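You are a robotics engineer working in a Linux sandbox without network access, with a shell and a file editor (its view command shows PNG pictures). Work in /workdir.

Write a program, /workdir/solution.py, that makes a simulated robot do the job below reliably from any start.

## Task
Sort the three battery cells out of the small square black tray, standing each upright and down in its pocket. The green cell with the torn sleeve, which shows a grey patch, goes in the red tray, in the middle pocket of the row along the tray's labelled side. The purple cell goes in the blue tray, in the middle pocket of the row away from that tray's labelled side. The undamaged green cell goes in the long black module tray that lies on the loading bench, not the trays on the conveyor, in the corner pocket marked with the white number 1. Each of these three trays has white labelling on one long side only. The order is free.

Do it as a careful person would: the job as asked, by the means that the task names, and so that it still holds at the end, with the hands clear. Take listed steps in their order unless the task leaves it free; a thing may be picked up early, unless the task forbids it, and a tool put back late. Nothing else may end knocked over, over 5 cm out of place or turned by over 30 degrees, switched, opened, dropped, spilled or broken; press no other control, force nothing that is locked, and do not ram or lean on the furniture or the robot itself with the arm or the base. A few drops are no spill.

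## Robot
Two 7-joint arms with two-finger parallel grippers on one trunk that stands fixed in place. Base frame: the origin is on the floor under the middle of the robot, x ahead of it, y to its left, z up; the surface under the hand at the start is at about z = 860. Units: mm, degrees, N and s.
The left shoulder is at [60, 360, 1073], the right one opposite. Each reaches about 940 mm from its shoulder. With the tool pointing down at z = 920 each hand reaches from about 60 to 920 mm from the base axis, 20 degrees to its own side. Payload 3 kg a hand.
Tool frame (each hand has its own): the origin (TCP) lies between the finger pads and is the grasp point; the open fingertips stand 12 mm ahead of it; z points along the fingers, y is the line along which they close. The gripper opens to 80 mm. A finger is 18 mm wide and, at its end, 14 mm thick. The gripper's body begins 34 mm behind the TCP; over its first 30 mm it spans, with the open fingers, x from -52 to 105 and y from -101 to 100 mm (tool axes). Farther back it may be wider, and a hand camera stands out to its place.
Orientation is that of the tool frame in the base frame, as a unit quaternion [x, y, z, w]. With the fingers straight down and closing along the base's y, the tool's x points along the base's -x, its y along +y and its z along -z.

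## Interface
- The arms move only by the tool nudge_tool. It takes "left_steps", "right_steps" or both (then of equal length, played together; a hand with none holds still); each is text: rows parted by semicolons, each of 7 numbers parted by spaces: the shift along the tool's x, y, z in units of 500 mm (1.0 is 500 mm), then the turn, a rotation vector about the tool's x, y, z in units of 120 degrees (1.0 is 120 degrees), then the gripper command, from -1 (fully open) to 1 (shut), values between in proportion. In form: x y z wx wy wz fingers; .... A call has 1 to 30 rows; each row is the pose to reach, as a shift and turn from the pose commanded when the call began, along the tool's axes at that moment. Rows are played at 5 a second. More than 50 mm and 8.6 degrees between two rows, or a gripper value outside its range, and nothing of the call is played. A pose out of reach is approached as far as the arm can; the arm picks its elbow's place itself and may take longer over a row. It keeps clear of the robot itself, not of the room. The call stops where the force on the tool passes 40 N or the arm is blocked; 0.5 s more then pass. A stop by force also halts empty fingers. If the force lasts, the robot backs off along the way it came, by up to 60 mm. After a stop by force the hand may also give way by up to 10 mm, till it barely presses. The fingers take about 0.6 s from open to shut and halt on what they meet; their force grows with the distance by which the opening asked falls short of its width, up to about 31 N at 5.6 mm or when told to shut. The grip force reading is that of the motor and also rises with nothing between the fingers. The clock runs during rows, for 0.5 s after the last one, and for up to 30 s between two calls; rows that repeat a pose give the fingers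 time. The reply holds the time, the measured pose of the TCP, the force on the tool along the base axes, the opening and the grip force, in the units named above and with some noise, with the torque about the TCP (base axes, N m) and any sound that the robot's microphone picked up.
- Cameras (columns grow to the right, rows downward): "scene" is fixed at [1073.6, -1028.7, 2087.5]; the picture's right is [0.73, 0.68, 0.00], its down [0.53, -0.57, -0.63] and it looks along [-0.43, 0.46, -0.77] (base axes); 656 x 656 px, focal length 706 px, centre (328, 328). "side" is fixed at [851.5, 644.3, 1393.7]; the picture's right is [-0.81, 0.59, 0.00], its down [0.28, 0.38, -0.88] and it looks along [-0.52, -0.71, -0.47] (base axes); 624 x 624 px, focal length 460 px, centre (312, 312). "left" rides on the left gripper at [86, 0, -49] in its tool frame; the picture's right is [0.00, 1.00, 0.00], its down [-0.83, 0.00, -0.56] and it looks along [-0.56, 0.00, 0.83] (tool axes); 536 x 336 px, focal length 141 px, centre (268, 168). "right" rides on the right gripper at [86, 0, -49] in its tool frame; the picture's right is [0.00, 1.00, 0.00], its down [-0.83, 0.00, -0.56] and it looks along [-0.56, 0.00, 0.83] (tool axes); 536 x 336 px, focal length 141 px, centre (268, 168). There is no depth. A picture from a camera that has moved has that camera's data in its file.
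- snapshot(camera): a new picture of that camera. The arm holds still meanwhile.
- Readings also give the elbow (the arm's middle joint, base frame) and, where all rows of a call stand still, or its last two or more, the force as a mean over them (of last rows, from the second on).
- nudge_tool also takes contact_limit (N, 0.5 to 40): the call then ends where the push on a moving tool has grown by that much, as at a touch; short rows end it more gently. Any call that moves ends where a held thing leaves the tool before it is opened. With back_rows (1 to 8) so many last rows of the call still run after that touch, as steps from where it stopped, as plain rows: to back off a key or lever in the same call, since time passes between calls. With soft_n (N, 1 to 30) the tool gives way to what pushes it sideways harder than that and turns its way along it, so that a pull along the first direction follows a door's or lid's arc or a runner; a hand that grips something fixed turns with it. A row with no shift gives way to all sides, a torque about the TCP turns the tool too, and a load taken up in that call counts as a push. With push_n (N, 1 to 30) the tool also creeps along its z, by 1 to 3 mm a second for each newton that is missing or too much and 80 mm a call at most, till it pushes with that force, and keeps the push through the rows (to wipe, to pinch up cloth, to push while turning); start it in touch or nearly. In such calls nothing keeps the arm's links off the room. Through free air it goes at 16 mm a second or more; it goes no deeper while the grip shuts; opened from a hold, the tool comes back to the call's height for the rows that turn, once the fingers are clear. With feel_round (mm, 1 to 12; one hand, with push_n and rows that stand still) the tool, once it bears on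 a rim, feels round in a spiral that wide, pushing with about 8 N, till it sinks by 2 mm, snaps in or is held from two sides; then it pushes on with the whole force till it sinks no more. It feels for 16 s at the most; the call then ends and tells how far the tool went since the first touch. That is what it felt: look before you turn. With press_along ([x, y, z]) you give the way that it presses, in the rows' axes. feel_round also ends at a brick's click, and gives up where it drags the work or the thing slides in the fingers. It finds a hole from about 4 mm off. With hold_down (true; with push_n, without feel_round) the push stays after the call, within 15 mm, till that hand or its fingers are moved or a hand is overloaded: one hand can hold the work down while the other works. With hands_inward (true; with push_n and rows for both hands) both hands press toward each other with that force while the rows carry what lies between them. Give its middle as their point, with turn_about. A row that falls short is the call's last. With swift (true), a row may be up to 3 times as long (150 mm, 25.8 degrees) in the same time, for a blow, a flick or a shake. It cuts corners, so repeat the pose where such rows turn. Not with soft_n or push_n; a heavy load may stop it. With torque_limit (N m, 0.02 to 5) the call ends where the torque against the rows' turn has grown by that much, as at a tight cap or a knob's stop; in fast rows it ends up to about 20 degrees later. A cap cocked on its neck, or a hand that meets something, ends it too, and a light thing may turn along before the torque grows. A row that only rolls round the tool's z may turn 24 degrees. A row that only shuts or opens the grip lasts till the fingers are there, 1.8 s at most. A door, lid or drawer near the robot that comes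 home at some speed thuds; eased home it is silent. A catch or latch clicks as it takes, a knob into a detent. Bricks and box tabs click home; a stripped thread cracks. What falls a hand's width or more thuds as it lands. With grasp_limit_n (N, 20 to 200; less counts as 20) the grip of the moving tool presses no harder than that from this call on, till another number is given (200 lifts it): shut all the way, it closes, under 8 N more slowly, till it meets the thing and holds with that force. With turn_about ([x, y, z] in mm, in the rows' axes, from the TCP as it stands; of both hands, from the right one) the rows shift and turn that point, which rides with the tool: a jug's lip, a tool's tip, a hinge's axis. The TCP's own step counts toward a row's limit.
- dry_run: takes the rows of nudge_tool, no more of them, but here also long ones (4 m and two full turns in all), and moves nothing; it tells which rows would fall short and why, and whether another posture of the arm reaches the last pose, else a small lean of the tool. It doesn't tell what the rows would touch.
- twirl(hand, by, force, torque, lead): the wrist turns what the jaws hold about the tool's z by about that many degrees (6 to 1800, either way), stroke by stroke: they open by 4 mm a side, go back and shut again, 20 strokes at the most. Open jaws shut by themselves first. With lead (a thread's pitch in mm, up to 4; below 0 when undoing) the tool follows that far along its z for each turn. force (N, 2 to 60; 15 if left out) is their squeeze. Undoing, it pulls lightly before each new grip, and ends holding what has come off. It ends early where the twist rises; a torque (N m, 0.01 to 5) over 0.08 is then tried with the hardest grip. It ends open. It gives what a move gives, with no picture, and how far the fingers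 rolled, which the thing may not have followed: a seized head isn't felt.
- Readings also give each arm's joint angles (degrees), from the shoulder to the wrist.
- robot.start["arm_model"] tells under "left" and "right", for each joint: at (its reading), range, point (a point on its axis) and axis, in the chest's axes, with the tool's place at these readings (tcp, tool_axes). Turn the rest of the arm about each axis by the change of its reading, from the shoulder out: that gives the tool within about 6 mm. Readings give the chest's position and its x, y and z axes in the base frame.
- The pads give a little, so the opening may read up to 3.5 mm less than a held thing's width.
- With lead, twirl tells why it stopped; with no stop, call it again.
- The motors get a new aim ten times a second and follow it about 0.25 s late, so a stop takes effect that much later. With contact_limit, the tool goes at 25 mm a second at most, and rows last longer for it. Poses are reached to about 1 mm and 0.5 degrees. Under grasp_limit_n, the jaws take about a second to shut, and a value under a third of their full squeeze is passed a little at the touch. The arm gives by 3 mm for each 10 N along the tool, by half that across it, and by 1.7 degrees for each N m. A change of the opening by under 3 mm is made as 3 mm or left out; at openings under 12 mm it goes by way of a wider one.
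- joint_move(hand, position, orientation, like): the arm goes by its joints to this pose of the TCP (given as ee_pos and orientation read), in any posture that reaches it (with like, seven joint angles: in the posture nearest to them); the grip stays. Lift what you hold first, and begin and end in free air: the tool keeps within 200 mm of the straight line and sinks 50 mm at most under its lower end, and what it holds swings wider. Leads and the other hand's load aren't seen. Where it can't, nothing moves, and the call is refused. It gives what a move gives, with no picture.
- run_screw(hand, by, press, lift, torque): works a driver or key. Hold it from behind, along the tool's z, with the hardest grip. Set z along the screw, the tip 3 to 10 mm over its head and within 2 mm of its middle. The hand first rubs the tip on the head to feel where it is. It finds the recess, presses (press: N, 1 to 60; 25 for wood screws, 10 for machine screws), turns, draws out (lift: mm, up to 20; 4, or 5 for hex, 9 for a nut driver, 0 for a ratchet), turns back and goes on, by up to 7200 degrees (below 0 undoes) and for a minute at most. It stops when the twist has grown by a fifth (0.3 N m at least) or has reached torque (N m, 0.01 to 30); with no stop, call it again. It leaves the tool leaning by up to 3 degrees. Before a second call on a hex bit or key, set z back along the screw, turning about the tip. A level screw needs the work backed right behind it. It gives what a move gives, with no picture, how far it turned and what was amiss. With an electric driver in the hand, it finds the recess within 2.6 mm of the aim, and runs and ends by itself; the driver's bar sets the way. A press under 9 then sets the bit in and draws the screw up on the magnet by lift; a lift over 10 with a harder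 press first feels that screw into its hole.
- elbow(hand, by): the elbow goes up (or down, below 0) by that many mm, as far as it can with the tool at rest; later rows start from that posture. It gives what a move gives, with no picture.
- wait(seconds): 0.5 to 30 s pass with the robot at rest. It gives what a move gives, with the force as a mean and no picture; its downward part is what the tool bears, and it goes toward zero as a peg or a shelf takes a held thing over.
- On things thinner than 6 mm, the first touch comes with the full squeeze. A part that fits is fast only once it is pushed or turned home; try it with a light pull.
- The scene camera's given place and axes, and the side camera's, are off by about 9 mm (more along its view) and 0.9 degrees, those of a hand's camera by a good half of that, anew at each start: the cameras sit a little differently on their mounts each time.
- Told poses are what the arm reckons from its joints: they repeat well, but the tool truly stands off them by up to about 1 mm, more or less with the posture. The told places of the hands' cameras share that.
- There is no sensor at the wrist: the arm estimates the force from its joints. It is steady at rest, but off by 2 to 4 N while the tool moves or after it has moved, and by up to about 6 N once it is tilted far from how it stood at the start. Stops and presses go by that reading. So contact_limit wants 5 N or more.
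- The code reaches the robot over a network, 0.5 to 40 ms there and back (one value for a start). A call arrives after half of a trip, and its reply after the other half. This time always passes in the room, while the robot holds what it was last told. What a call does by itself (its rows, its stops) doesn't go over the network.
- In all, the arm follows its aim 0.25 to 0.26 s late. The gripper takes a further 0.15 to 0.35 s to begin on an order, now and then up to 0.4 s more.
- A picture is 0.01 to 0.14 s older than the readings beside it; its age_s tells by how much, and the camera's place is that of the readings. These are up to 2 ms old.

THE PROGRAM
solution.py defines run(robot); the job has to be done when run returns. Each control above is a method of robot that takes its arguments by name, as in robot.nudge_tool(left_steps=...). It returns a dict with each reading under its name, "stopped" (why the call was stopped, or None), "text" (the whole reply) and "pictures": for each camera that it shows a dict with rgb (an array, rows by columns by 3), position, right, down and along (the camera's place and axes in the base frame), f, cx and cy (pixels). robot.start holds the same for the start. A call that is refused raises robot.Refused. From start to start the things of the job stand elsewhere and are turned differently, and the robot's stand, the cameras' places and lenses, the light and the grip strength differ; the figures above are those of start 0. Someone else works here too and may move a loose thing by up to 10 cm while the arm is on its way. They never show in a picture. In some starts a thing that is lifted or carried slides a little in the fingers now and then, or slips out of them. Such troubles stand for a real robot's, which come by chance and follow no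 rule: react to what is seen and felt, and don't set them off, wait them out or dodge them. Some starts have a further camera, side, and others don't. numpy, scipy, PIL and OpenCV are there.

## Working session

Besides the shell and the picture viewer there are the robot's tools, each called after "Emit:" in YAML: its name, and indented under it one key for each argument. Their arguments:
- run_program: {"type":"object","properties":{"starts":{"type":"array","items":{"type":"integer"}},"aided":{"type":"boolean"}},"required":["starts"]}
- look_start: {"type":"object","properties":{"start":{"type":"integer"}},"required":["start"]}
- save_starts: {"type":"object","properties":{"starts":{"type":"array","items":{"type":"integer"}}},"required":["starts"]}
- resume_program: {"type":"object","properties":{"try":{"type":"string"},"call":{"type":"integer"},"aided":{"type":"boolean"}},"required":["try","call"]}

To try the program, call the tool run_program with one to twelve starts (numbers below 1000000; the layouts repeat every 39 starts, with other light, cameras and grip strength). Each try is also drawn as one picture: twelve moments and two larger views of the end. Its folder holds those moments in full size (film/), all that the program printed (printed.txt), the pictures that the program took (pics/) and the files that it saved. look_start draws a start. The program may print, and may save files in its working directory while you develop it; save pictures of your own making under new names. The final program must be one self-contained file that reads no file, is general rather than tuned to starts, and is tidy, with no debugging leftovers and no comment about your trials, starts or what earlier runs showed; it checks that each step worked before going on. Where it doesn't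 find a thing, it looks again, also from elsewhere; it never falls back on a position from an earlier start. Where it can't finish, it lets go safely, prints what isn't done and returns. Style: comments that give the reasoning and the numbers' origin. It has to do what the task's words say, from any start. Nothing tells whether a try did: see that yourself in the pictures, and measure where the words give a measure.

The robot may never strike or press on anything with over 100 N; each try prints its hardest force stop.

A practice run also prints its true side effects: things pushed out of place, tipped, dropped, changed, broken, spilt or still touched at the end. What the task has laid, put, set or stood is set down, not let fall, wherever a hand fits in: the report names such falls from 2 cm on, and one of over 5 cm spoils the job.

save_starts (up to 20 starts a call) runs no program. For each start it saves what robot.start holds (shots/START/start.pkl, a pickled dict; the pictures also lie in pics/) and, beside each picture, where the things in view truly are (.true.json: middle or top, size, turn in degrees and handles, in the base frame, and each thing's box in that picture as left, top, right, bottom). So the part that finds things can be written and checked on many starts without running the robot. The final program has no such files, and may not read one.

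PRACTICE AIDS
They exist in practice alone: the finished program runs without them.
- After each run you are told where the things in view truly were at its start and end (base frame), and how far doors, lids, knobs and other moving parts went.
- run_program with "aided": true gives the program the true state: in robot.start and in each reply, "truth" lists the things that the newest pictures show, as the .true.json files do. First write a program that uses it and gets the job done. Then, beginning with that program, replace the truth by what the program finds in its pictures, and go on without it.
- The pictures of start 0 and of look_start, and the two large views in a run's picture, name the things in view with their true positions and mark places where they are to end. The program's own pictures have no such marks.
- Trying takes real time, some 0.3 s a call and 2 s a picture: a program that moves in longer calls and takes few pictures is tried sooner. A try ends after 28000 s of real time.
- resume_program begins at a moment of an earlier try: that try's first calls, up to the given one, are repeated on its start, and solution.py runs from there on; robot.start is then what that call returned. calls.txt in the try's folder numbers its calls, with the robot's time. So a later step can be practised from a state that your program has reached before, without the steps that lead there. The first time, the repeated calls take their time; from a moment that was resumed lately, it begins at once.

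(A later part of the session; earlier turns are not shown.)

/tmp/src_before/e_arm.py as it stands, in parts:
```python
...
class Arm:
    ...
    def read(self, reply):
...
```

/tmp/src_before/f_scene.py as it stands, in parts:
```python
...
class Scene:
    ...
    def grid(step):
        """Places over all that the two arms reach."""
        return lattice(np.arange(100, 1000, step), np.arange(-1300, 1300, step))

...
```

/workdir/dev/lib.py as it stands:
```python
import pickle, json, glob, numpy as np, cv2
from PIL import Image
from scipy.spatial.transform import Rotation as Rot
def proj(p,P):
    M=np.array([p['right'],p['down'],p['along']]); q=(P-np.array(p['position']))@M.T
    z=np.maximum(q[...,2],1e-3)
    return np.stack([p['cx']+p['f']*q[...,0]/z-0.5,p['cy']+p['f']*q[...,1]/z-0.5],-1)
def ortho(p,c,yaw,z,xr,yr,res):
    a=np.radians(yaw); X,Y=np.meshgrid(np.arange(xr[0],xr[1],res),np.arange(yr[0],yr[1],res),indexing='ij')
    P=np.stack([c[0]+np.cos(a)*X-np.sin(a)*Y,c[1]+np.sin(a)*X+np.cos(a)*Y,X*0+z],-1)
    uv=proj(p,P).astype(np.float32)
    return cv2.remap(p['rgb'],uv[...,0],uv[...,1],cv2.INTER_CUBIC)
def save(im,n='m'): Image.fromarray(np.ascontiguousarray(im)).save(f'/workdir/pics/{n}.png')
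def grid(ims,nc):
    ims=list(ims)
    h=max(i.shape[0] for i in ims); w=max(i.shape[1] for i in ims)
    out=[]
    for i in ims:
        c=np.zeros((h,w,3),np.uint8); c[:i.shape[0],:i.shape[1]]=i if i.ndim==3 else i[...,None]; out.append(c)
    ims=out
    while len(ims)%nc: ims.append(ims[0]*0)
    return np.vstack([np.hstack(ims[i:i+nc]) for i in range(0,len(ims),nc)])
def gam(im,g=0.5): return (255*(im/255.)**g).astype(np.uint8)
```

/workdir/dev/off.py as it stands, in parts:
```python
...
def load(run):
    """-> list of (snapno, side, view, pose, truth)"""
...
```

Emit:
run_program:
  starts: [71,42,45,48,50,55,57,63]
  aided: true

```text
start 71: the program ran to its end; ended at 635 s after 504 calls; force stops 0; side effects: none; picture: runs/021_start71/film.png
truly, at the start (base frame, mm): torn battery cell middle [333.0, 32.0, 898.0], turned -179.0 degrees; reject tray middle front pocket top [461.0, 183.0, 864.0], turned 107.0 degrees; purple battery cell middle [478.0, 32.0, 898.0], turned 178.0 degrees; sample tray middle back pocket top [551.0, 313.0, 864.0], turned 89.0 degrees; green battery cell middle [323.0, -92.0, 898.0], turned 180.0 degrees; module tray front left corner pocket top [551.0, -823.0, 866.0], turned -5.0 degrees; reject tray middle [466.0, 166.0, 873.0], turned 107.0 degrees; sample tray middle [551.0, 331.0, 873.0], turned 89.0 degrees; tester contact lid middle [767.0, 405.0, 1004.0], turned to 100.0 degrees (shut 0.0, open 100.0); spare tray middle [400.0, -30.0, 870.0], turned 180.0 degrees; cell tester plug middle [917.0, 250.0, 955.0], turned -90.0 degrees; kitchen scale tare button middle [709.0, -345.0, 879.0], slid to -0.0 (shut 0.0, open 2.0); tester power switch middle [674.0, 501.0, 912.0], turned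 to 0.0 degrees (shut 0.0, open 90.0); cell tester cord middle [869.0, 292.0, 875.0]
truly, at the end (base frame, mm): torn battery cell middle [461.0, 183.0, 896.0], turned 142.0 degrees; reject tray middle front pocket top [461.0, 183.0, 864.0], turned 107.0 degrees; purple battery cell middle [551.0, 314.0, 896.0], turned -162.0 degrees; sample tray middle back pocket top [551.0, 313.0, 864.0], turned 89.0 degrees; green battery cell middle [551.0, -822.0, 898.0], turned 46.0 degrees; module tray front left corner pocket top [551.0, -822.0, 866.0], turned -5.0 degrees; module tray middle [505.0, -583.0, 870.0], turned -5.0 degrees; tester power switch middle [674.0, 501.0, 912.0], turned to 0.0 degrees (shut 0.0, open 90.0); charger start button middle [655.0, -816.0, 904.0], slid to -0.0 (shut 0.0, open 4.0)
truly, parts that move: tester contact lid turns from 0 (shut) to 100 (open) degrees: 100 at the start, 100 to 100 on the way, 100 at the end; kitchen scale tare button slides from 0 (shut) to 2 (open) mm: -0 at the start, -0 to -0 on the way, -0 at the end; tester power switch turns from 0 (shut) to 90 (open) degrees: 0 at the start, 0 to 0 on the way, 0 at the end; charger start button slides from 0 (shut) to 4 (open) mm: -0 at the start, -0 to -0 on the way, -0 at the end; scan button slides from 0 (shut) to 4 (open) mm: -0 at the start, -0 to -0 on the way, -0 at the end; charger mode switch turns from -60 (shut) to 60 (open) degrees: 0 at the start, 0 to 0 on the way, 0 at the end; charger lid turns from 0 (shut) to 100 (open) degrees: 100 at the start, 100 to 100 on the way, 100 at the end; charger left contact pin slides from 0 (shut) to 4 (open) mm: -0 at the start, -0 to -0 on the way, -0 at the end
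torn green cell: the cell has left the fingers; looking again
purple cell: the cell has left the fingers; looking again
undamaged green cell: the cell has left the fingers; looking again
undamaged green cell: the cell has left the fingers; looking again
undamaged green cell: the cell has left the fingers; looking again
The torn green cell stands in the red tray.
The purple cell stands in the blue tray.
The undamaged green cell stands in the module tray.

start 42: the program ran to its end; ended at 597 s after 475 calls; force stops 0; side effects: module tray was pushed out of place; sample tray was pushed out of place; picture: runs/021_start42/film.png
truly, at the start (base frame, mm): torn battery cell middle [334.0, 104.0, 898.0], turned -179.0 degrees; reject tray middle front pocket top [352.0, 316.0, 864.0], turned 93.0 degrees; purple battery cell middle [478.0, 103.0, 898.0], turned 178.0 degrees; sample tray middle back pocket top [524.0, 437.0, 864.0], turned 145.0 degrees; green battery cell middle [323.0, -20.0, 898.0], turned 180.0 degrees; module tray front left corner pocket top [363.0, -614.0, 866.0], turned -16.0 degrees; tester contact lid middle [767.0, 355.0, 1004.0], turned to 100.0 degrees (shut 0.0, open 100.0); tester power switch middle [674.0, 451.0, 912.0], turned to 0.0 degrees (shut 0.0, open 90.0); sample tray middle [509.0, 448.0, 873.0], turned 145.0 degrees; kitchen scale tare button middle [709.0, -395.0, 879.0], slid to -0.0 (shut 0.0, open 2.0); kitchen scale middle [795.0, -340.0, 869.0], turned -90.0 degrees; scan button middle [782.0, -468.0, 890.0], slid to -0.0 (shut 0.0, open 4.0); reject tray middle [353.0, 298.0, 873.0], turned 93.0 degrees; code reader middle [787.0, -468.0, 876.0], turned 180.0 degrees; cell tester plug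 middle [917.0, 200.0, 955.0], turned -90.0 degrees; cell tester cord middle [869.0, 241.0, 875.0]
truly, at the end (base frame, mm): torn battery cell middle [352.0, 316.0, 896.0], turned -124.0 degrees; reject tray middle front pocket top [353.0, 316.0, 864.0], turned 93.0 degrees; purple battery cell middle [531.0, 508.0, 896.0], turned -102.0 degrees; sample tray middle back pocket top [531.0, 508.0, 864.0], turned 153.0 degrees; green battery cell middle [463.0, -711.0, 898.0], turned 18.0 degrees; module tray front left corner pocket top [463.0, -712.0, 866.0], turned -23.0 degrees; sample tray middle [515.0, 516.0, 873.0], turned 153.0 degrees; module tray middle [495.0, -470.0, 870.0], turned -23.0 degrees; tester power switch middle [674.0, 451.0, 912.0], turned to 0.0 degrees (shut 0.0, open 90.0); reject tray middle [354.0, 298.0, 873.0], turned 93.0 degrees
truly, parts that move: tester contact lid turns from 0 (shut) to 100 (open) degrees: 100 at the start, 100 to 100 on the way, 100 at the end; tester power switch turns from 0 (shut) to 90 (open) degrees: 0 at the start, 0 to 0 on the way, 0 at the end; kitchen scale tare button slides from 0 (shut) to 2 (open) mm: -0 at the start, -0 to -0 on the way, -0 at the end; scan button slides from 0 (shut) to 4 (open) mm: -0 at the start, -0 to -0 on the way, -0 at the end; charger mode switch turns from -60 (shut) to 60 (open) degrees: 0 at the start, 0 to 0 on the way, 0 at the end; charger start button slides from 0 (shut) to 4 (open) mm: -0 at the start, -0 to -0 on the way, -0 at the end; charger lid turns from 0 (shut) to 100 (open) degrees: 100 at the start, 100 to 100 on the way, 100 at the end
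torn green cell: the cell has left the fingers; looking again
purple cell: the cell has left the fingers; looking again
undamaged green cell: the cell has left the fingers; looking again
The torn green cell stands in the red tray.
The purple cell stands in the blue tray.
The undamaged green cell stands in the module tray.

start 45: the program ran to its end; ended at 813 s after 643 calls; force stops 0; side effects: reject tray was pushed out of place; spare tray was pushed out of place; picture: runs/021_start45/film.png
truly, at the start (base frame, mm): torn battery cell middle [321.0, 62.0, 898.0], turned -179.0 degrees; reject tray middle front pocket top [289.0, 230.0, 864.0], turned 180.0 degrees; purple battery cell middle [465.0, 61.0, 898.0], turned 178.0 degrees; sample tray middle back pocket top [391.0, 209.0, 864.0], turned 0.0 degrees; green battery cell middle [310.0, -62.0, 898.0], turned 180.0 degrees; module tray front left corner pocket top [418.0, -240.0, 866.0], turned 164.0 degrees; sample tray middle [409.0, 209.0, 873.0], turned 0.0 degrees; tester contact lid middle [817.0, 405.0, 1004.0], turned to 100.0 degrees (shut 0.0, open 100.0); kitchen scale tare button middle [759.0, -345.0, 879.0], slid to -0.0 (shut 0.0, open 2.0); kitchen scale middle [845.0, -290.0, 869.0], turned -90.0 degrees; reject tray middle [307.0, 230.0, 873.0], turned 180.0 degrees; tester power switch middle [724.0, 501.0, 912.0], turned to 0.0 degrees (shut 0.0, open 90.0); spare tray middle [387.0, 0.0, 870.0], turned 180.0 degrees
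truly, at the end (base frame, mm): torn battery cell middle [268.0, 293.0, 896.0], turned 165.0 degrees; reject tray middle front pocket top [268.0, 293.0, 864.0], turned 176.0 degrees; purple battery cell middle [380.0, 251.0, 896.0], turned 102.0 degrees; sample tray middle back pocket top [380.0, 251.0, 864.0], turned 3.0 degrees; green battery cell middle [419.0, -240.0, 898.0], turned 85.0 degrees; module tray front left corner pocket top [418.0, -240.0, 866.0], turned 164.0 degrees; module tray middle [417.0, -484.0, 870.0], turned 164.0 degrees; tester power switch middle [724.0, 501.0, 912.0], turned to 0.0 degrees (shut 0.0, open 90.0)
truly, parts that move: tester contact lid turns from 0 (shut) to 100 (open) degrees: 100 at the start, 100 to 100 on the way, 100 at the end; kitchen scale tare button slides from 0 (shut) to 2 (open) mm: -0 at the start, -0 to -0 on the way, -0 at the end; tester power switch turns from 0 (shut) to 90 (open) degrees: 0 at the start, 0 to 0 on the way, 0 at the end; scan button slides from 0 (shut) to 4 (open) mm: -0 at the start, -0 to -0 on the way, -0 at the end; charger start button slides from 0 (shut) to 4 (open) mm: -0 at the start, -0 to -0 on the way, -0 at the end; charger mode switch turns from -60 (shut) to 60 (open) degrees: 0 at the start, 0 to 0 on the way, 0 at the end; charger lid turns from 0 (shut) to 100 (open) degrees: 100 at the start, 100 to 100 on the way, 100 at the end
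torn green cell: the cell has left the fingers; looking again
torn green cell: the cell could not be lined up with its pocket; looking again
purple cell: the cell has left the fingers; looking again
undamaged green cell: the cell has left the fingers; looking again
undamaged green cell: the cell has left the fingers; looking again
undamaged green cell: the cell has moved; looking again
undamaged green cell: the cell has left the fingers; looking again
The torn green cell stands in the red tray.
The purple cell stands in the blue tray.
The undamaged green cell stands in the module tray.

start 48: the program ran to its end; ended at 436 s after 352 calls; force stops 0; side effects: none; picture: runs/021_start48/film.png
truly, at the start (base frame, mm): torn battery cell middle [411.0, -38.0, 898.0], turned -179.0 degrees; reject tray middle front pocket top [399.0, 207.0, 864.0], turned 109.0 degrees; purple battery cell middle [555.0, -39.0, 898.0], turned 178.0 degrees; sample tray middle back pocket top [629.0, 291.0, 864.0], turned 143.0 degrees; green battery cell middle [400.0, -162.0, 898.0], turned 180.0 degrees; module tray front left corner pocket top [485.0, -733.0, 866.0], turned -14.0 degrees; sample tray middle [614.0, 302.0, 873.0], turned 143.0 degrees; reject tray middle [405.0, 190.0, 873.0], turned 109.0 degrees; tester contact lid middle [917.0, 305.0, 1004.0], turned to 100.0 degrees (shut 0.0, open 100.0); module tray middle [478.0, -489.0, 870.0], turned -14.0 degrees; tester power switch middle [824.0, 401.0, 912.0], turned to 0.0 degrees (shut 0.0, open 90.0); spare tray middle [478.0, -100.0, 870.0], turned 180.0 degrees; kitchen scale tare button middle [859.0, -445.0, 879.0], slid to -0.0 (shut 0.0, open 2.0)
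truly, at the end (base frame, mm): torn battery cell middle [400.0, 206.0, 896.0], turned -18.0 degrees; reject tray middle front pocket top [399.0, 207.0, 864.0], turned 109.0 degrees; purple battery cell middle [628.0, 291.0, 896.0], turned -180.0 degrees; sample tray middle back pocket top [629.0, 291.0, 864.0], turned 143.0 degrees; green battery cell middle [489.0, -739.0, 898.0], turned -165.0 degrees; module tray front left corner pocket top [488.0, -739.0, 866.0], turned -14.0 degrees; module tray middle [479.0, -496.0, 870.0], turned -14.0 degrees
truly, parts that move: tester contact lid turns from 0 (shut) to 100 (open) degrees: 100 at the start, 100 to 100 on the way, 100 at the end; tester power switch turns from 0 (shut) to 90 (open) degrees: 0 at the start, 0 to 0 on the way, 0 at the end; kitchen scale tare button slides from 0 (shut) to 2 (open) mm: -0 at the start, -0 to -0 on the way, -0 at the end; scan button slides from 0 (shut) to 4 (open) mm: -0 at the start, -0 to -0 on the way, -0 at the end; charger mode switch turns from -60 (shut) to 60 (open) degrees: 0 at the start, 0 to 0 on the way, 0 at the end; charger start button slides from 0 (shut) to 4 (open) mm: -0 at the start, -0 to -0 on the way, -0 at the end; charger lid turns from 0 (shut) to 100 (open) degrees: 100 at the start, 100 to 100 on the way, 100 at the end
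torn green cell: the cell has left the fingers; looking again
purple cell: the cell has left the fingers; looking again
undamaged green cell: the cell has left the fingers; looking again
The torn green cell stands in the red tray.
The purple cell stands in the blue tray.
The undamaged green cell stands in the module tray.

start 50: the program ran to its end; ended at 797 s after 670 calls; force stops 0; side effects: none; picture: runs/021_start50/film.png
truly, at the start (base frame, mm): torn battery cell middle [402.0, 12.0, 898.0], turned -179.0 degrees; reject tray middle front pocket top [490.0, 420.0, 864.0], turned 104.0 degrees; purple battery cell middle [546.0, 11.0, 898.0], turned 178.0 degrees; sample tray middle back pocket top [767.0, 86.0, 864.0], turned -116.0 degrees; green battery cell middle [391.0, -112.0, 898.0], turned 180.0 degrees; module tray front left corner pocket top [353.0, -801.0, 866.0], turned -4.0 degrees; tester contact pin middle [756.0, 355.0, 1026.0], slid to -0.0 (shut 0.0, open 4.0); tester contact lid middle [767.0, 355.0, 1004.0], turned to 100.0 degrees (shut 0.0, open 100.0); kitchen scale tare button middle [709.0, -395.0, 879.0], slid to -0.0 (shut 0.0, open 2.0); cell tester plug middle [917.0, 200.0, 955.0], turned -90.0 degrees; sample tray middle [759.0, 70.0, 873.0], turned -116.0 degrees; kitchen scale middle [795.0, -340.0, 869.0], turned -90.0 degrees; cell tester cord middle [869.0, 241.0, 875.0]; tester power switch middle [674.0, 451.0, 912.0], turned to 0.0 degrees (shut 0.0, open 90.0); spare tray middle [468.0, -50.0, 870.0], turned 180.0 degrees; reject tray middle [494.0, 403.0, 873.0], turned 104.0 degrees
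truly, at the end (base frame, mm): torn battery cell middle [490.0, 420.0, 896.0], turned 173.0 degrees; reject tray middle front pocket top [490.0, 420.0, 864.0], turned 104.0 degrees; purple battery cell middle [767.0, 85.0, 896.0], turned -88.0 degrees; sample tray middle back pocket top [767.0, 86.0, 864.0], turned -116.0 degrees; green battery cell middle [353.0, -801.0, 898.0], turned -29.0 degrees; module tray front left corner pocket top [353.0, -801.0, 866.0], turned -4.0 degrees; module tray middle [303.0, -562.0, 870.0], turned -4.0 degrees; reject tray middle [494.0, 403.0, 873.0], turned 104.0 degrees; tester power switch middle [674.0, 451.0, 912.0], turned to 0.0 degrees (shut 0.0, open 90.0)
truly, parts that move: tester contact pin slides from 0 (shut) to 4 (open) mm: -0 at the start, -0 to -0 on the way, -0 at the end; tester contact lid turns from 0 (shut) to 100 (open) degrees: 100 at the start, 100 to 100 on the way, 100 at the end; kitchen scale tare button slides from 0 (shut) to 2 (open) mm: -0 at the start, -0 to -0 on the way, -0 at the end; tester power switch turns from 0 (shut) to 90 (open) degrees: 0 at the start, 0 to 0 on the way, 0 at the end; scan button slides from 0 (shut) to 4 (open) mm: -0 at the start, -0 to -0 on the way, -0 at the end; charger start button slides from 0 (shut) to 4 (open) mm: -0 at the start, -0 to -0 on the way, -0 at the end; charger mode switch turns from -60 (shut) to 60 (open) degrees: 0 at the start, 0 to 0 on the way, 0 at the end; charger lid turns from 0 (shut) to 100 (open) degrees: 100 at the start, 100 to 100 on the way, 100 at the end
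torn green cell: the cell has left the fingers; looking again
purple cell: the cell has left the fingers; looking again
purple cell: the cell has left the fingers; looking again
purple cell: the cell has left the fingers; looking again
undamaged green cell: the cell has left the fingers; looking again
undamaged green cell: the cell has left the fingers; looking again
undamaged green cell: the cell has left the fingers; looking again
undamaged green cell: the cell has left the fingers; looking again
undamaged green cell: the cell has left the fingers; looking again
undamaged green cell: the cell has left the fingers; looking again
The torn green cell stands in the red tray.
The purple cell stands in the blue tray.
The undamaged green cell stands in the module tray.

start 55: the program ran to its end; ended at 799 s after 642 calls; force stops 0; side effects: near cell on the floor; picture: runs/021_start55/film.png
truly, at the start (base frame, mm): torn battery cell middle [347.0, 162.0, 898.0], turned -179.0 degrees; reject tray middle front pocket top [540.0, 430.0, 864.0], turned -67.0 degrees; purple battery cell middle [491.0, 161.0, 898.0], turned 178.0 degrees; sample tray middle back pocket top [639.0, 117.0, 864.0], turned 79.0 degrees; green battery cell middle [336.0, 38.0, 898.0], turned 180.0 degrees; module tray front left corner pocket top [308.0, -287.0, 866.0], turned -157.0 degrees; reject tray middle [533.0, 447.0, 873.0], turned -67.0 degrees; sample tray middle [642.0, 135.0, 873.0], turned 79.0 degrees; kitchen scale tare button middle [809.0, -245.0, 879.0], slid to -0.0 (shut 0.0, open 2.0); spare tray middle [413.0, 100.0, 870.0], turned 180.0 degrees; kitchen scale middle [895.0, -190.0, 869.0], turned -90.0 degrees; tester contact lid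 middle [867.0, 505.0, 1004.0], turned to 100.0 degrees (shut 0.0, open 100.0)
truly, at the end (base frame, mm): torn battery cell middle [542.0, 431.0, 896.0], turned -148.0 degrees; reject tray middle front pocket top [541.0, 430.0, 864.0], turned -67.0 degrees; purple battery cell middle [640.0, 117.0, 896.0], turned 179.0 degrees; sample tray middle back pocket top [639.0, 117.0, 864.0], turned 79.0 degrees; green battery cell middle [5236.0, -245.0, 9.0], turned 3.0 degrees; module tray front left corner pocket top [308.0, -287.0, 866.0], turned -157.0 degrees; module tray middle [460.0, -478.0, 870.0], turned -157.0 degrees; reject tray middle [534.0, 447.0, 873.0], turned -67.0 degrees
truly, parts that move: kitchen scale tare button slides from 0 (shut) to 2 (open) mm: -0 at the start, -0 to -0 on the way, -0 at the end; tester contact lid turns from 0 (shut) to 100 (open) degrees: 100 at the start, 100 to 100 on the way, 100 at the end; tester power switch turns from 0 (shut) to 90 (open) degrees: 0 at the start, 0 to 0 on the way, 0 at the end; charger start button slides from 0 (shut) to 4 (open) mm: -0 at the start, -0 to -0 on the way, -0 at the end; charger mode switch turns from -60 (shut) to 60 (open) degrees: 0 at the start, 0 to 0 on the way, 0 at the end; charger lid turns from 0 (shut) to 100 (open) degrees: 100 at the start, 100 to 100 on the way, 100 at the end; scan button slides from 0 (shut) to 4 (open) mm: -0 at the start, -0 to -0 on the way, -0 at the end
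torn green cell: the cell has left the fingers; looking again
purple cell: the cell has left the fingers; looking again
undamaged green cell: the cell has left the fingers; looking again
undamaged green cell: it is nowhere to be seen on the bench; looking again
undamaged green cell: it is nowhere to be seen on the bench; looking again
undamaged green cell: it is nowhere to be seen on the bench; looking again
undamaged green cell: it is nowhere to be seen on the bench; looking again
undamaged green cell: it is nowhere to be seen on the bench; looking again
undamaged green cell: it is nowhere to be seen on the bench; looking again
The torn green cell stands in the red tray.
The purple cell stands in the blue tray.
Not done: the undamaged green cell: it is nowhere to be seen on the bench

start 57: the program ran to its end; ended at 792 s after 640 calls; force stops 0; side effects: none; picture: runs/021_start57/film.png
truly, at the start (base frame, mm): torn battery cell middle [433.0, 12.0, 898.0], turned -179.0 degrees; reject tray middle front pocket top [382.0, 414.0, 864.0], turned 113.0 degrees; purple battery cell middle [578.0, 12.0, 898.0], turned 178.0 degrees; sample tray middle back pocket top [755.0, 78.0, 864.0], turned 20.0 degrees; green battery cell middle [423.0, -112.0, 898.0], turned 180.0 degrees; module tray front left corner pocket top [444.0, -772.0, 866.0], turned -18.0 degrees; spare tray middle [500.0, -50.0, 870.0], turned 180.0 degrees; module tray middle [454.0, -528.0, 870.0], turned -18.0 degrees; kitchen scale tare button middle [809.0, -345.0, 879.0], slid to -0.0 (shut 0.0, open 2.0); sample tray middle [772.0, 84.0, 873.0], turned 20.0 degrees; reject tray middle [389.0, 397.0, 873.0], turned 113.0 degrees; kitchen scale middle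 [895.0, -290.0, 869.0], turned -90.0 degrees; tester contact pin middle [856.0, 405.0, 1026.0], slid to -0.0 (shut 0.0, open 4.0)
truly, at the end (base frame, mm): torn battery cell middle [382.0, 414.0, 896.0], turned -159.0 degrees; reject tray middle front pocket top [382.0, 414.0, 864.0], turned 113.0 degrees; purple battery cell middle [755.0, 79.0, 896.0], turned 108.0 degrees; sample tray middle back pocket top [755.0, 78.0, 864.0], turned 20.0 degrees; green battery cell middle [444.0, -771.0, 898.0], turned 46.0 degrees; module tray front left corner pocket top [444.0, -772.0, 866.0], turned -18.0 degrees; module tray middle [454.0, -528.0, 870.0], turned -18.0 degrees; reject tray middle [389.0, 397.0, 873.0], turned 113.0 degrees
truly, parts that move: kitchen scale tare button slides from 0 (shut) to 2 (open) mm: -0 at the start, -0 to -0 on the way, -0 at the end; tester contact pin slides from 0 (shut) to 4 (open) mm: -0 at the start, -0 to -0 on the way, -0 at the end; tester power switch turns from 0 (shut) to 90 (open) degrees: 0 at the start, 0 to 0 on the way, 0 at the end; tester contact lid turns from 0 (shut) to 100 (open) degrees: 100 at the start, 100 to 100 on the way, 100 at the end; scan button slides from 0 (shut) to 4 (open) mm: -0 at the start, -0 to -0 on the way, -0 at the end; charger start button slides from 0 (shut) to 4 (open) mm: -0 at the start, -0 to -0 on the way, -0 at the end; charger mode switch turns from -60 (shut) to 60 (open) degrees: 0 at the start, 0 to 0 on the way, 0 at the end; charger lid turns from 0 (shut) to 100 (open) degrees: 100 at the start, 100 to 100 on the way, 100 at the end
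torn green cell: the cell has slid in the fingers; looking again
torn green cell: the cell has left the fingers; looking again
purple cell: the cell has left the fingers; looking again
purple cell: the cell has left the fingers; looking again
undamaged green cell: the cell has left the fingers; looking again
undamaged green cell: the cell has left the fingers; looking again
undamaged green cell: the cell has moved; looking again
undamaged green cell: the cell has left the fingers; looking again
The torn green cell stands in the red tray.
The purple cell stands in the blue tray.
The undamaged green cell stands in the module tray.

start 63: the program ran to its end; ended at 859 s after 705 calls; force stops 0; side effects: none; picture: runs/021_start63/film.png
truly, at the start (base frame, mm): torn battery cell middle [584.0, 50.0, 898.0], turned -179.0 degrees; reject tray middle front pocket top [546.0, 377.0, 864.0], turned 26.0 degrees; purple battery cell middle [728.0, 49.0, 898.0], turned 178.0 degrees; sample tray middle back pocket top [554.0, 186.0, 864.0], turned 125.0 degrees; green battery cell middle [573.0, -74.0, 898.0], turned 180.0 degrees; module tray front left corner pocket top [519.0, -397.0, 866.0], turned 177.0 degrees; sample tray middle [543.0, 201.0, 873.0], turned 125.0 degrees; reject tray middle [530.0, 369.0, 873.0], turned 26.0 degrees; spare tray middle [650.0, -12.0, 870.0], turned 180.0 degrees
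truly, at the end (base frame, mm): torn battery cell middle [547.0, 376.0, 896.0], turned -149.0 degrees; reject tray middle front pocket top [547.0, 377.0, 864.0], turned 26.0 degrees; purple battery cell middle [554.0, 186.0, 896.0], turned 178.0 degrees; sample tray middle back pocket top [554.0, 186.0, 864.0], turned 125.0 degrees; green battery cell middle [519.0, -397.0, 898.0], turned 2.0 degrees; module tray front left corner pocket top [519.0, -397.0, 866.0], turned 177.0 degrees; module tray middle [575.0, -634.0, 870.0], turned 177.0 degrees; reject tray middle [530.0, 369.0, 873.0], turned 26.0 degrees
truly, parts that move: tester power switch turns from 0 (shut) to 90 (open) degrees: 0 at the start, 0 to 0 on the way, 0 at the end; tester contact lid turns from 0 (shut) to 100 (open) degrees: 100 at the start, 100 to 100 on the way, 100 at the end; kitchen scale tare button slides from 0 (shut) to 2 (open) mm: -0 at the start, -0 to -0 on the way, -0 at the end
torn green cell: the cell has left the fingers; looking again
torn green cell: the cell has slid in the fingers; looking again
torn green cell: the cell has slid in the fingers; looking again
torn green cell: the cell has slid in the fingers; looking again
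torn green cell: the cell has slid in the fingers; looking again
torn green cell: the cell has slid in the fingers; looking again
torn green cell: the cell has slid in the fingers; looking again
torn green cell: the cell has slid in the fingers; looking again
torn green cell: the cell has slid in the fingers; looking again
torn green cell: the cell has slid in the fingers; looking again
torn green cell: the cell has slid in the fingers; looking again
torn green cell: the cell has slid in the fingers; looking again
torn green cell: the cell has slid in the fingers; looking again
torn green cell: the cell has slid in the fingers; looking again
purple cell: the cell has left the fingers; looking again
undamaged green cell: the cell has left the fingers; looking again
The torn green cell stands in the red tray.
The purple cell stands in the blue tray.
The undamaged green cell stands in the module tray.
```

```bash
cd /workdir; for s in 42 45; do echo == $s; grep -n "TRUE [a-z]* tray \[\|DROP\|PRINT" runs/021_start$s/dbg.txt | cut -c1-90; done
```

```text
== 42
7:    TRUE sample tray [509.0, 448.0, 873.0] 145.0 0
8:    TRUE reject tray [353.0, 298.0, 873.0] 93.0 0
12:    TRUE module tray [362.0, -370.0, 870.0] -16.0 0
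23:    TRUE spare tray [400.0, 42.0, 870.0] 180.0 0
112:    DROP [347.76 233.84 945.5 ]
119:PRINT torn green cell: the cell has left the fingers; looking again
209:    TRUE reject tray [354.0, 298.0, 873.0] 93.0 0
265:    DROP [481.78 304.66 945.6 ]
272:PRINT purple cell: the cell has left the fingers; looking again
315:    TRUE sample tray [517.0, 516.0, 873.0] 153.0 0
349:    TRUE sample tray [515.0, 516.0, 873.0] 153.0 0
410:    TRUE module tray [410.0, -398.0, 870.0] -26.0 0
414:    TRUE module tray [494.0, -469.0, 870.0] -24.0 0
415:    DROP [ 368.27 -518.09  938.8 ]
419:    TRUE module tray [495.0, -471.0, 870.0] -23.0 0
424:PRINT undamaged green cell: the cell has left the fingers; looking again
592:    TRUE module tray [495.0, -470.0, 870.0] -23.0 0
611:PRINT The torn green cell stands in the red tray.
612:PRINT The purple cell stands in the blue tray.
613:PRINT The undamaged green cell stands in the module tray.
== 45
7:    TRUE sample tray [409.0, 209.0, 873.0] 0.0 0
8:    TRUE reject tray [307.0, 230.0, 873.0] 180.0 0
9:    TRUE spare tray [387.0, 0.0, 870.0] 180.0 0
13:    TRUE module tray [417.0, -484.0, 870.0] 164.0 0
111:    DROP [307.28 127.72 944.8 ]
115:    TRUE reject tray [307.0, 231.0, 873.0] 180.0 0
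119:PRINT torn green cell: the cell has left the fingers; looking again
209:    TRUE spare tray [383.0, 19.0, 870.0] -178.0 0
216:    TRUE reject tray [286.0, 289.0, 873.0] 176.0 0
217:    TRUE sample tray [398.0, 252.0, 873.0] 3.0 0
218:    TRUE spare tray [351.0, 93.0, 870.0] -177.0 0
249:    TRUE reject tray [286.0, 290.0, 873.0] 176.0 0
253:    TRUE reject tray [286.0, 291.0, 873.0] 176.0 0
330:PRINT torn green cell: the cell could not be lined up with its pocket; looking again
434:    DROP [405.02 197.93 945.  ]
441:PRINT purple cell: the cell has left the fingers; looking again
598:    DROP [339.9  -90.99 939.  ]
604:PRINT undamaged green cell: the cell has left the fingers; looking again
642:PRINT undamaged green cell: the cell has left the fingers; looking again
667:PRINT undamaged green cell: the cell has moved; looking again
711:PRINT undamaged green cell: the cell has left the fingers; looking again
841:PRINT The torn green cell stands in the red tray.
842:PRINT The purple cell stands in the blue tray.
843:PRINT The undamaged green cell stands in the module tray.
```

```bash
cd /workdir; sed -n '296,318p;392,420p' runs/021_start42/dbg.txt | cut -c1-150; echo; sed -n '192,222p' runs/021_start45/dbg.txt | cut -c1-150
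```

```text
    ring [1.61 1.6  1.59 1.57 1.55 1.54 1.35 1.06 0.97] 1.5290534
    option grasp the cell 0.3 left [480.49 297.92 904.  ] 0 0
228 L 9 t 276.6 [480.6, 297.6, 957.4] F [-0.7, 0.2, 0.2] w 79.6 0.0  
230 SNAP 48 left
    confirm 1.1379786002407855e-14
231 L 2 t 278.9 [480.6, 297.5, 957.5] F [-0.7, 0.2, 0.3] w 43.6 0.1  
232 L 10 t 281.4 [480.7, 298.6, 909.9] F [-1.3, 1.4, -0.1] w 43.6 0.0 ['contact_limit'] 
233 L 3 t 282.5 [480.0, 297.7, 903.5] F [-1.3, 0.5, 1.2] w 43.6 0.1 ['contact_limit'] 
234 L 2 t 283.8 [480.0, 297.8, 903.4] F [-0.7, 0.3, 1.4] w 17.6 35.5  
    TRUE purple battery cell [480.0, 298.0, 892.0] 177.0 0
235 L 2 t 284.7 [479.7, 297.8, 918.8] F [-0.8, 1.2, -2.0] w 17.6 35.8  
    TRUE purple battery cell [480.0, 298.0, 908.0] 177.0 0
237 SNAP 49 left
    held fit 0.41 1.0
    hold [-0.72  0.   43.4 ] [-1.07  0.2  43.18] 0.7
    option set the cell in 1.8 left [524.17 437.62 907.4 ] -18 0
239 L 16 t 289.6 [523.9, 437.3, 945.4] F [-2.0, -1.0, -2.9] w 16.9 36.1  
    TRUE purple battery cell [523.0, 437.0, 904.0] -179.0 1
    TRUE sample tray middle back pocket [533.0, 507.0, 864.0]
    TRUE sample tray [517.0, 516.0, 873.0] 153.0 0
    TRUE purple battery cell [523.0, 437.0, 904.0] -179.0 0
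    TRUE sample tray middle back pocket [533.0, 508.0, 864.0]
241 SNAP 50 left
    in pocket (array([322.71, -18.49, 898.5 ]), 0.63, 1.0)
    option grasp the cell 0.2 right [322.71 -18.49 910.  ] 0 0
296 R 9 t 358.9 [322.0, -18.3, 963.0] F [0.0, 0.3, 1.5] w 80.0 0.0  
298 SNAP 63 right
    confirm 0.06573968785046419
299 R 2 t 361.5 [321.8, -17.4, 962.7] F [0.1, 0.5, 1.4] w 43.9 0.1  
300 R 10 t 364.0 [322.8, -18.3, 916.3] F [-0.7, 0.9, 0.8] w 43.9 0.0 ['contact_limit'] 
301 R 4 t 365.3 [323.0, -18.5, 909.8] F [-0.4, 0.7, 1.3] w 43.9 0.1 ['contact_limit'] 
302 R 2 t 366.6 [323.0, -18.4, 909.8] F [-0.4, 0.7, 1.3] w 17.6 36.0  
303 R 3 t 367.7 [323.4, -19.5, 938.6] F [0.0, 0.2, 0.5] w 17.6 35.6  
    TRUE green battery cell [323.0, -21.0, 927.0] 180.0 0
    TRUE green battery cell [323.0, -20.0, 927.0] 180.0 0
305 SNAP 64 right
    held fit 0.3 1.0
    hold [ 0.36  0.   43.8 ] [ 0.48  0.11 43.39] -0.4
306 R 22 t 373.7 [366.9, -260.4, 939.4] F [-1.2, 1.3, 1.1] w 17.6 36.0  
    TRUE green battery cell [366.0, -260.0, 912.0] -175.0 4
    TRUE module tray front left corner pocket [366.0, -638.0, 866.0]
    TRUE module tray [410.0, -398.0, 870.0] -26.0 0
307 R 21 t 378.4 [368.1, -505.8, 938.6] F [-1.6, 1.7, 1.3] w 17.6 35.9  
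    TRUE green battery cell [367.0, -506.0, 911.0] -175.0 4
    TRUE module tray front left corner pocket [460.0, -711.0, 866.0]
    TRUE module tray [494.0, -469.0, 870.0] -24.0 0
    DROP [ 368.27 -518.09  938.8 ]
308 R 5 t 379.9 [366.8, -553.7, 938.8] F [-0.3, 0.8, 1.0] w 24.4 0.0  
    TRUE green battery cell [284.0, -479.0, 869.0] -38.0 90
    TRUE module tray front left corner pocket [463.0, -713.0, 866.0]
    TRUE module tray [495.0, -471.0, 870.0] -23.0 0
309 R 2 t 381.0 [366.9, -553.7, 938.8] F [-0.4, 0.9, 1.1] w 44.5 0.0  

144 SNAP 30 left
    confirm 1.1379786002407855e-14
145 L 2 t 192.6 [506.6, -146.8, 957.1] F [-0.9, -1.0, 1.9] w 43.4 0.0  
146 L 10 t 195.1 [507.6, -147.6, 909.5] F [0.5, -0.6, 2.5] w 43.4 0.1 ['contact_limit'] 
147 L 3 t 196.2 [507.4, -147.7, 904.8] F [0.3, -0.7, 1.1] w 43.4 0.1 ['contact_limit'] 
148 L 2 t 198.1 [507.5, -147.7, 904.8] F [0.5, -0.6, 1.2] w 17.5 39.5  
    TRUE torn battery cell [508.0, -148.0, 893.0] 141.0 0
149 L 2 t 199.0 [507.5, -147.6, 919.5] F [-0.6, -0.5, 2.0] w 17.5 39.4  
    TRUE torn battery cell [507.0, -148.0, 907.0] 141.0 0
151 SNAP 31 left
    held fit 0.35 0.89
    hold [-15.32   0.    42.1 ] [-16.15   0.33  42.55] 21.1
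    option set the cell in 1.9 left [287.75 229.19 908.8 ] -19 20
153 L 22 t 205.1 [398.3, 41.7, 945.1] F [-2.7, -2.5, 2.3] w 17.3 38.9  
    TRUE torn battery cell [402.0, 37.0, 913.0] 140.0 6
    TRUE purple battery cell [457.0, 84.0, 898.0] -179.0 0
    TRUE green battery cell [308.0, -46.0, 898.0] -177.0 0
    TRUE spare tray [383.0, 19.0, 870.0] -178.0 0
154 L 19 t 209.4 [287.3, 228.7, 945.0] F [-1.1, -0.7, 1.4] w 17.3 39.2  
    TRUE torn battery cell [291.0, 224.0, 912.0] 140.0 6
    TRUE reject tray middle front pocket [268.0, 290.0, 864.0]
    TRUE purple battery cell [425.0, 159.0, 898.0] -179.0 0
    TRUE sample tray middle back pocket [380.0, 251.0, 864.0]
    TRUE green battery cell [277.0, 27.0, 898.0] -177.0 0
    TRUE reject tray [286.0, 289.0, 873.0] 176.0 0
    TRUE sample tray [398.0, 252.0, 873.0] 3.0 0
    TRUE spare tray [351.0, 93.0, 870.0] -177.0 0
    TRUE torn battery cell [292.0, 223.0, 912.0] 140.0 6
156 SNAP 32 left
    held fit 0.34 0.57
    hold [-15.32   0.    42.1 ] [-20.32  -1.17  54.21] 20.8
```

```bash
cd /workdir; grep -n "" runs/021_start55/dbg.txt | awk -F: '/DROP/{n++} n==3' | head -10 | cut -c1-150; echo; grep -n "" runs/021_start63/dbg.txt | awk -F: '/DROP/{n++} n==1' | grep "TRUE torn\|cell fit\|grasp the\|hold\|held\|PRINT\|contact\|confirm\|in pocket" | head -48 | cut -c1-160
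```

```text
366:    DROP [324.67 -82.52 939.4 ]
367:277 R 4 t 323.5 [321.5, -117.6, 940.1] F [-1.2, 0.2, -1.7] w 23.6 0.1  
368:    TRUE green battery cell [285.0, -242.0, 54.0] -88.0 169
369:278 R 2 t 324.8 [321.4, -117.7, 940.1] F [-1.2, -0.4, -1.7] w 43.7 0.1  
370:    TRUE green battery cell [1264.0, -473.0, 9.0] 3.0 90
371:279 R 2 t 325.9 [321.7, -118.5, 974.4] F [-1.2, -0.6, -1.6] w 43.7 0.1  
372:    TRUE green battery cell [1917.0, -436.0, 9.0] -177.0 90
373:280 R 2 t 327.4 [321.7, -118.3, 974.4] F [-1.3, -0.2, -1.7] w 79.7 0.0  
374:    TRUE green battery cell [2740.0, -389.0, 9.0] -177.0 90
375:PRINT undamaged green cell: the cell has left the fingers; looking again

114:    TRUE torn battery cell [578.0, 87.0, 885.0] -171.0 118
116:    TRUE torn battery cell [580.0, 98.0, 881.0] -166.0 113
119:PRINT torn green cell: the cell has left the fingers; looking again
130:    in pocket (array([582.31,  49.89, 898.5 ]), 30.08, -10.0)
131:    cell fit [579.45  95.83 880.97] [-0.2   0.89 -0.4 ] 0.21 -0.4
145:    option grasp the cell 488.1 left [579.98  93.64 890.  ] -50 -10
148:    confirm 1.1379786002407855e-14
150:112 L 8 t 133.1 [580.7, 93.8, 896.2] F [-0.1, 0.7, 0.3] w 43.9 0.1 ['contact_limit'] 
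151:113 L 4 t 134.4 [579.6, 93.7, 889.6] F [-0.8, 1.6, 0.2] w 43.9 0.0 ['contact_limit'] 
153:    TRUE torn battery cell [579.0, 98.0, 881.0] -167.0 113
156:    TRUE torn battery cell [580.0, 98.0, 916.0] -167.0 113
157:    TRUE torn battery cell [579.0, 97.0, 916.0] -167.0 113
159:    held fit 0.53 0.57
160:    hold [-28.01   0.     0.35] [-55.89   0.33  -5.26] 102.4
161:118 L 18 t 142.2 [579.5, 93.6, 890.1] F [-0.9, 0.6, 0.3] w 16.7 42.9 ['contact_limit'] 
162:    TRUE torn battery cell [580.0, 98.0, 882.0] -167.0 113
164:    TRUE torn battery cell [580.0, 98.0, 881.0] -167.0 113
167:PRINT torn green cell: the cell has slid in the fingers; looking again
176:    in pocket (array([582.35,  49.64, 898.5 ]), 34.42, 21.0)
177:    cell fit [578.96  96.16 880.79] [-0.2   0.9  -0.39] 0.13 -0.7
178:    option grasp the cell 488.1 left [579.56  93.77 890.08] -50 -10
181:    confirm 1.1379786002407855e-14
183:135 L 8 t 161.9 [579.8, 93.9, 896.0] F [0.4, 0.4, -0.4] w 43.7 0.1 ['contact_limit'] 
184:136 L 3 t 163.1 [580.2, 93.8, 890.7] F [0.7, 0.1, -1.3] w 43.7 0.0 ['contact_limit'] 
187:    TRUE torn battery cell [579.0, 99.0, 915.0] -167.0 113
188:    TRUE torn battery cell [580.0, 98.0, 916.0] -167.0 113
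190:    held fit 0.56 0.57
191:    hold [-27.73   0.     0.95] [-54.97  -0.05  -4.78] 102.6
192:141 L 18 t 171.0 [580.2, 93.8, 890.3] F [-0.5, 0.1, 2.3] w 16.9 43.5 ['contact_limit'] 
193:    TRUE torn battery cell [580.0, 98.0, 881.0] -167.0 113
197:PRINT torn green cell: the cell has slid in the fingers; looking again
206:    in pocket (array([582.62,  49.79, 898.5 ]), 34.28, 21.0)
207:    cell fit [579.49  96.67 880.38] [-0.2   0.9  -0.39] 0.16 -0.7
208:    option grasp the cell 488.2 left [580.09  94.25 889.65] -51 -10
211:    confirm 1.1379786002407855e-14
213:158 L 8 t 190.7 [580.2, 94.4, 895.9] F [-0.1, 0.3, -0.3] w 43.9 0.0 ['contact_limit'] 
214:159 L 4 t 192.0 [580.3, 94.6, 889.3] F [-0.7, 0.1, -0.5] w 43.9 0.1 ['contact_limit'] 
217:    TRUE torn battery cell [580.0, 98.0, 916.0] -167.0 113
219:    held fit 0.5 0.57
220:    hold [-28.33   0.     0.48] [-56.18  -0.36  -5.39] 102.4
221:164 L 18 t 199.8 [580.1, 93.8, 889.7] F [-0.1, -0.8, 0.1] w 16.9 43.1 ['contact_limit'] 
222:    TRUE torn battery cell [580.0, 98.0, 881.0] -166.0 113
226:PRINT torn green cell: the cell has slid in the fingers; looking again
235:    in pocket (array([582.41,  49.81, 898.5 ]), 34.2, 24.0)
236:    cell fit [579.29  95.91 880.59] [-0.2   0.9  -0.39] 0.29 -1.0
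237:    option grasp the cell 488.1 left [579.96  93.43 890.18] -50 -10
240:    confirm 1.1379786002407855e-14
242:181 L 8 t 219.2 [579.7, 93.6, 896.0] F [-0.8, -0.4, 0.3] w 43.9 0.1 ['contact_limit'] 
```

```bash
cd /workdir; sed -n 1,150p src/d_cell.py; sed -n 158p runs/021_start63/dbg.txt; cd dev; python3 -c "
from off import *
V=load('021_start63'); W=load('021_start45')
import re
n=int(open('/workdir/runs/021_start63/dbg.txt').read().split('\n')[157].split()[2])
save(grid([cv2.resize(v.raw['rgb'][120:336,150:390],None,fx=2.5,fy=2.5,interpolation=cv2.INTER_CUBIC) for v in (V[n],W[32])],2))"
```

```text
# ------------------------------------------------------------------- cells

CIRCLE = np.array([[np.cos(a), np.sin(a)] for a in np.radians(np.arange(0, 360, 10))])


@dataclass(eq=False)
class Cell:
    """A cell; its axis points to the plain metal end, which is up in the square tray."""
    colour: str
    centre: np.ndarray
    axis: np.ndarray = field(default_factory=UP.copy)

    @property
    def foot(self):
        return self.centre - self.axis * CELL_LENGTH / 2

    @property
    def head(self):
        return self.centre + self.axis * CELL_LENGTH / 2

    @property
    def tilt(self):
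        return np.degrees(np.arccos(np.clip(self.axis[2], -1, 1)))

    @property
    def across(self):
        """Two unit vectors square to the axis and to each other."""
        first = unit(np.cross(self.axis, np.eye(3)[np.argmin(np.abs(self.axis))]))
        return np.array([first, np.cross(self.axis, first)])

    def rims(self, sunk_to=None):
        """Points round both ends; of a cell in a pocket, round the part that stands out."""
        points = np.array([self.foot, self.head])[:, None] + CELL_RADIUS * CIRCLE @ self.across
        if sunk_to is not None and abs(self.axis[2]) > 0.8:
            points += np.maximum(sunk_to - points[..., 2:], 0) * self.axis / self.axis[2]
        return points.reshape(-1, 3)

    def skin(self):
        return np.linspace(*self.rims().reshape(2, -1, 3)[:, ::2], 14).reshape(-1, 3)

    def nudged(self, change):
        """The cell shifted by change[:3] and with its axis tipped by change[3:] degrees."""
        return replace(self, centre=self.centre + change[:3], axis=unit(self.axis + np.radians(change[3:]) @ self.across))


def cube(centre, half):
    return centre + half * lattice(*[[-1, 1]] * 3)


def sleeve_hull(view, colour, area, hidden=False):
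    """The hull of the sleeve patches that reach into an area of the picture, or None. Specks are reflections."""
    labels, _ = ndimage.label(view.sleeve_core(colour) & ~np.asarray(hidden))
    patches = np.unique(labels[area & (labels > 0)])
    sizes = np.bincount(labels.ravel())[patches]
    core = np.isin(labels, patches[sizes > min(sizes.max(initial=0) / 10, 40)])
    if core.sum() < 15:
        return None
    strength = np.where(hidden, 0, cv2.GaussianBlur(np.maximum(view.strength(colour), 0), (0, 0), 0.7))
    inside = strength > np.maximum(0.5 * ndimage.maximum_filter(strength, 5), 0.2)     # an edge is where it has halved
    whole = ndimage.binary_dilation(core & inside, iterations=12, mask=inside)
    return cv2.convexHull(cv2.findNonZero(whole.astype(np.uint8)))[:, 0].astype(float)


def hull_misses(view, hull, cell, sunk_to=None):
    """By how many pixels the cell's silhouette passes the hull, in each of 36 directions.

    The hull may lack the end that faces the camera, which can glare white;
    in a pocket, it may lack all under the top 10 mm, where a torn sleeve is grey.
    """
    sight = view.origin - cell.centre
    ahead = sight @ cell.axis
    sight -= ahead * cell.axis
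    # Beside the end that shows, the side runs out in two horns that are too thin to be seen.
    near = CELL_LENGTH / 2 - min(0.7 * CELL_RADIUS * abs(ahead) / np.linalg.norm(sight), 18)
    far = -CELL_LENGTH / 2 if sunk_to is None else min(near, CELL_LENGTH / 2 - 10)
    round_it = CELL_RADIUS * CIRCLE @ cell.across
    facing = cell.centre + round_it[round_it @ sight > 0]
    sure = np.concatenate([facing + np.sign(ahead) * along * cell.axis for along in (near, far)])
    least, most, shown = ((pixels @ CIRCLE.T).max(axis=0)
                          for pixels in (view.project(sure), view.project(cell.rims(sunk_to)), hull))
    return np.clip(shown + 0.3, least, most) - shown - 0.3      # the hull joins pixel centres


def fit_resting_cell(views, hulls, rough):
    """The cell, standing or lying near a rough one, whose silhouettes match the hulls; and the miss in pixels."""
    best = (np.inf, None)
    for axis in [UP, *at_height(CIRCLE[:18:4], 0.0)]:
        guess = replace(rough, axis=axis)
        fit = least_squares(lambda change, start=guess: np.concatenate([
            hull_misses(view, hull, start.nudged(change)) for view, hull in zip(views, hulls)]),
            np.zeros(5), loss="soft_l1", max_nfev=25, ftol=1e-3)
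        if np.abs(fit.fun).mean() < best[0]:
            best = (np.abs(fit.fun).mean(), guess.nudged(fit.x))
    return best[1], best[0]


def settled_cell(views, hulls, rough, surface):
    """The same for a cell that is known to stand or to lie on a surface, which leaves its place and heading to fit."""
    def cell(values):
        if abs(rough.axis[2]) > 0.5:
            return Cell(rough.colour, at_height(values, surface + CELL_LENGTH / 2))
        return Cell(rough.colour, at_height(values, surface + CELL_RADIUS), at_height(turned([1, 0], values[2]), 0.0))

    return cell(least_squares(
        lambda values: np.concatenate([hull_misses(view, hull, cell(values)) for view, hull in zip(views, hulls)]),
        [*rough.centre[:2], heading(rough.axis)], loss="soft_l1").x)


def side_edges(view, cell):
    """The bounds of the cell's side as the camera sees it: points, and the picture's outward direction at each.

    The ends are rounded, which draws their edges in by about 0.3.
    """
    sight = view.origin - cell.centre
    sight -= (sight @ cell.axis) * cell.axis
    frame = np.array([unit(sight), np.cross(cell.axis, unit(sight))])
    graze = np.arccos(CELL_RADIUS / np.linalg.norm(sight))
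    half = CELL_LENGTH / 2 - 0.3
    arc, run = np.linspace(-0.9, 0.9, 9), np.linspace(-half + 4, half - 4, 14)
    points, outward = [], []
    for angle, along in ((arc, -half), (arc, half), (graze, run), (-graze, run)):
        angle, along = np.broadcast_arrays(angle, along)
        points.append(cell.centre + along[:, None] * cell.axis + CELL_RADIUS * np.c_[np.cos(angle), np.sin(angle)] @ frame)
        line = view.project(points[-1])
        normal = turned(unit(np.gradient(line, axis=0)), 90)
        outward.append(normal * np.sign(np.sum(normal * (line - view.project(cell.centre)))))
    return np.concatenate(points), np.concatenate(outward)


def fit_held_cell(view, expected, grip_point, surface):
    """The cell between the fingers as the hand's camera shows it, or None if it is not there.

    One view tells depth poorly, so the fit also uses that a sliding or
    swivelling cell still passes between the pads where it was gripped.
    """
    hull = sleeve_hull(view, expected.colour, view.outline(cube(grip_point, 12)))
    if hull is None:
        return None
    sunk_to = surface if expected.foot[2] < surface else None

    def strain(cell):
        stray = [np.cross(one.centre - grip_point, one.axis) for one in (cell, expected)]
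        return np.r_[(stray[0] - stray[1]) / 0.3, np.degrees(cell.axis - expected.axis) / 2]

    cell = expected.nudged(least_squares(
        lambda change: np.r_[hull_misses(view, hull, expected.nudged(change), sunk_to) / 4,
                             strain(expected.nudged(change))],
        np.zeros(5), loss="soft_l1", f_scale=0.3, ftol=1e-3).x)
    strength = np.clip(view.strength(cell.colour), 0, 2)
    for reach in (9, 3, 2):
117 SNAP 26 left
```

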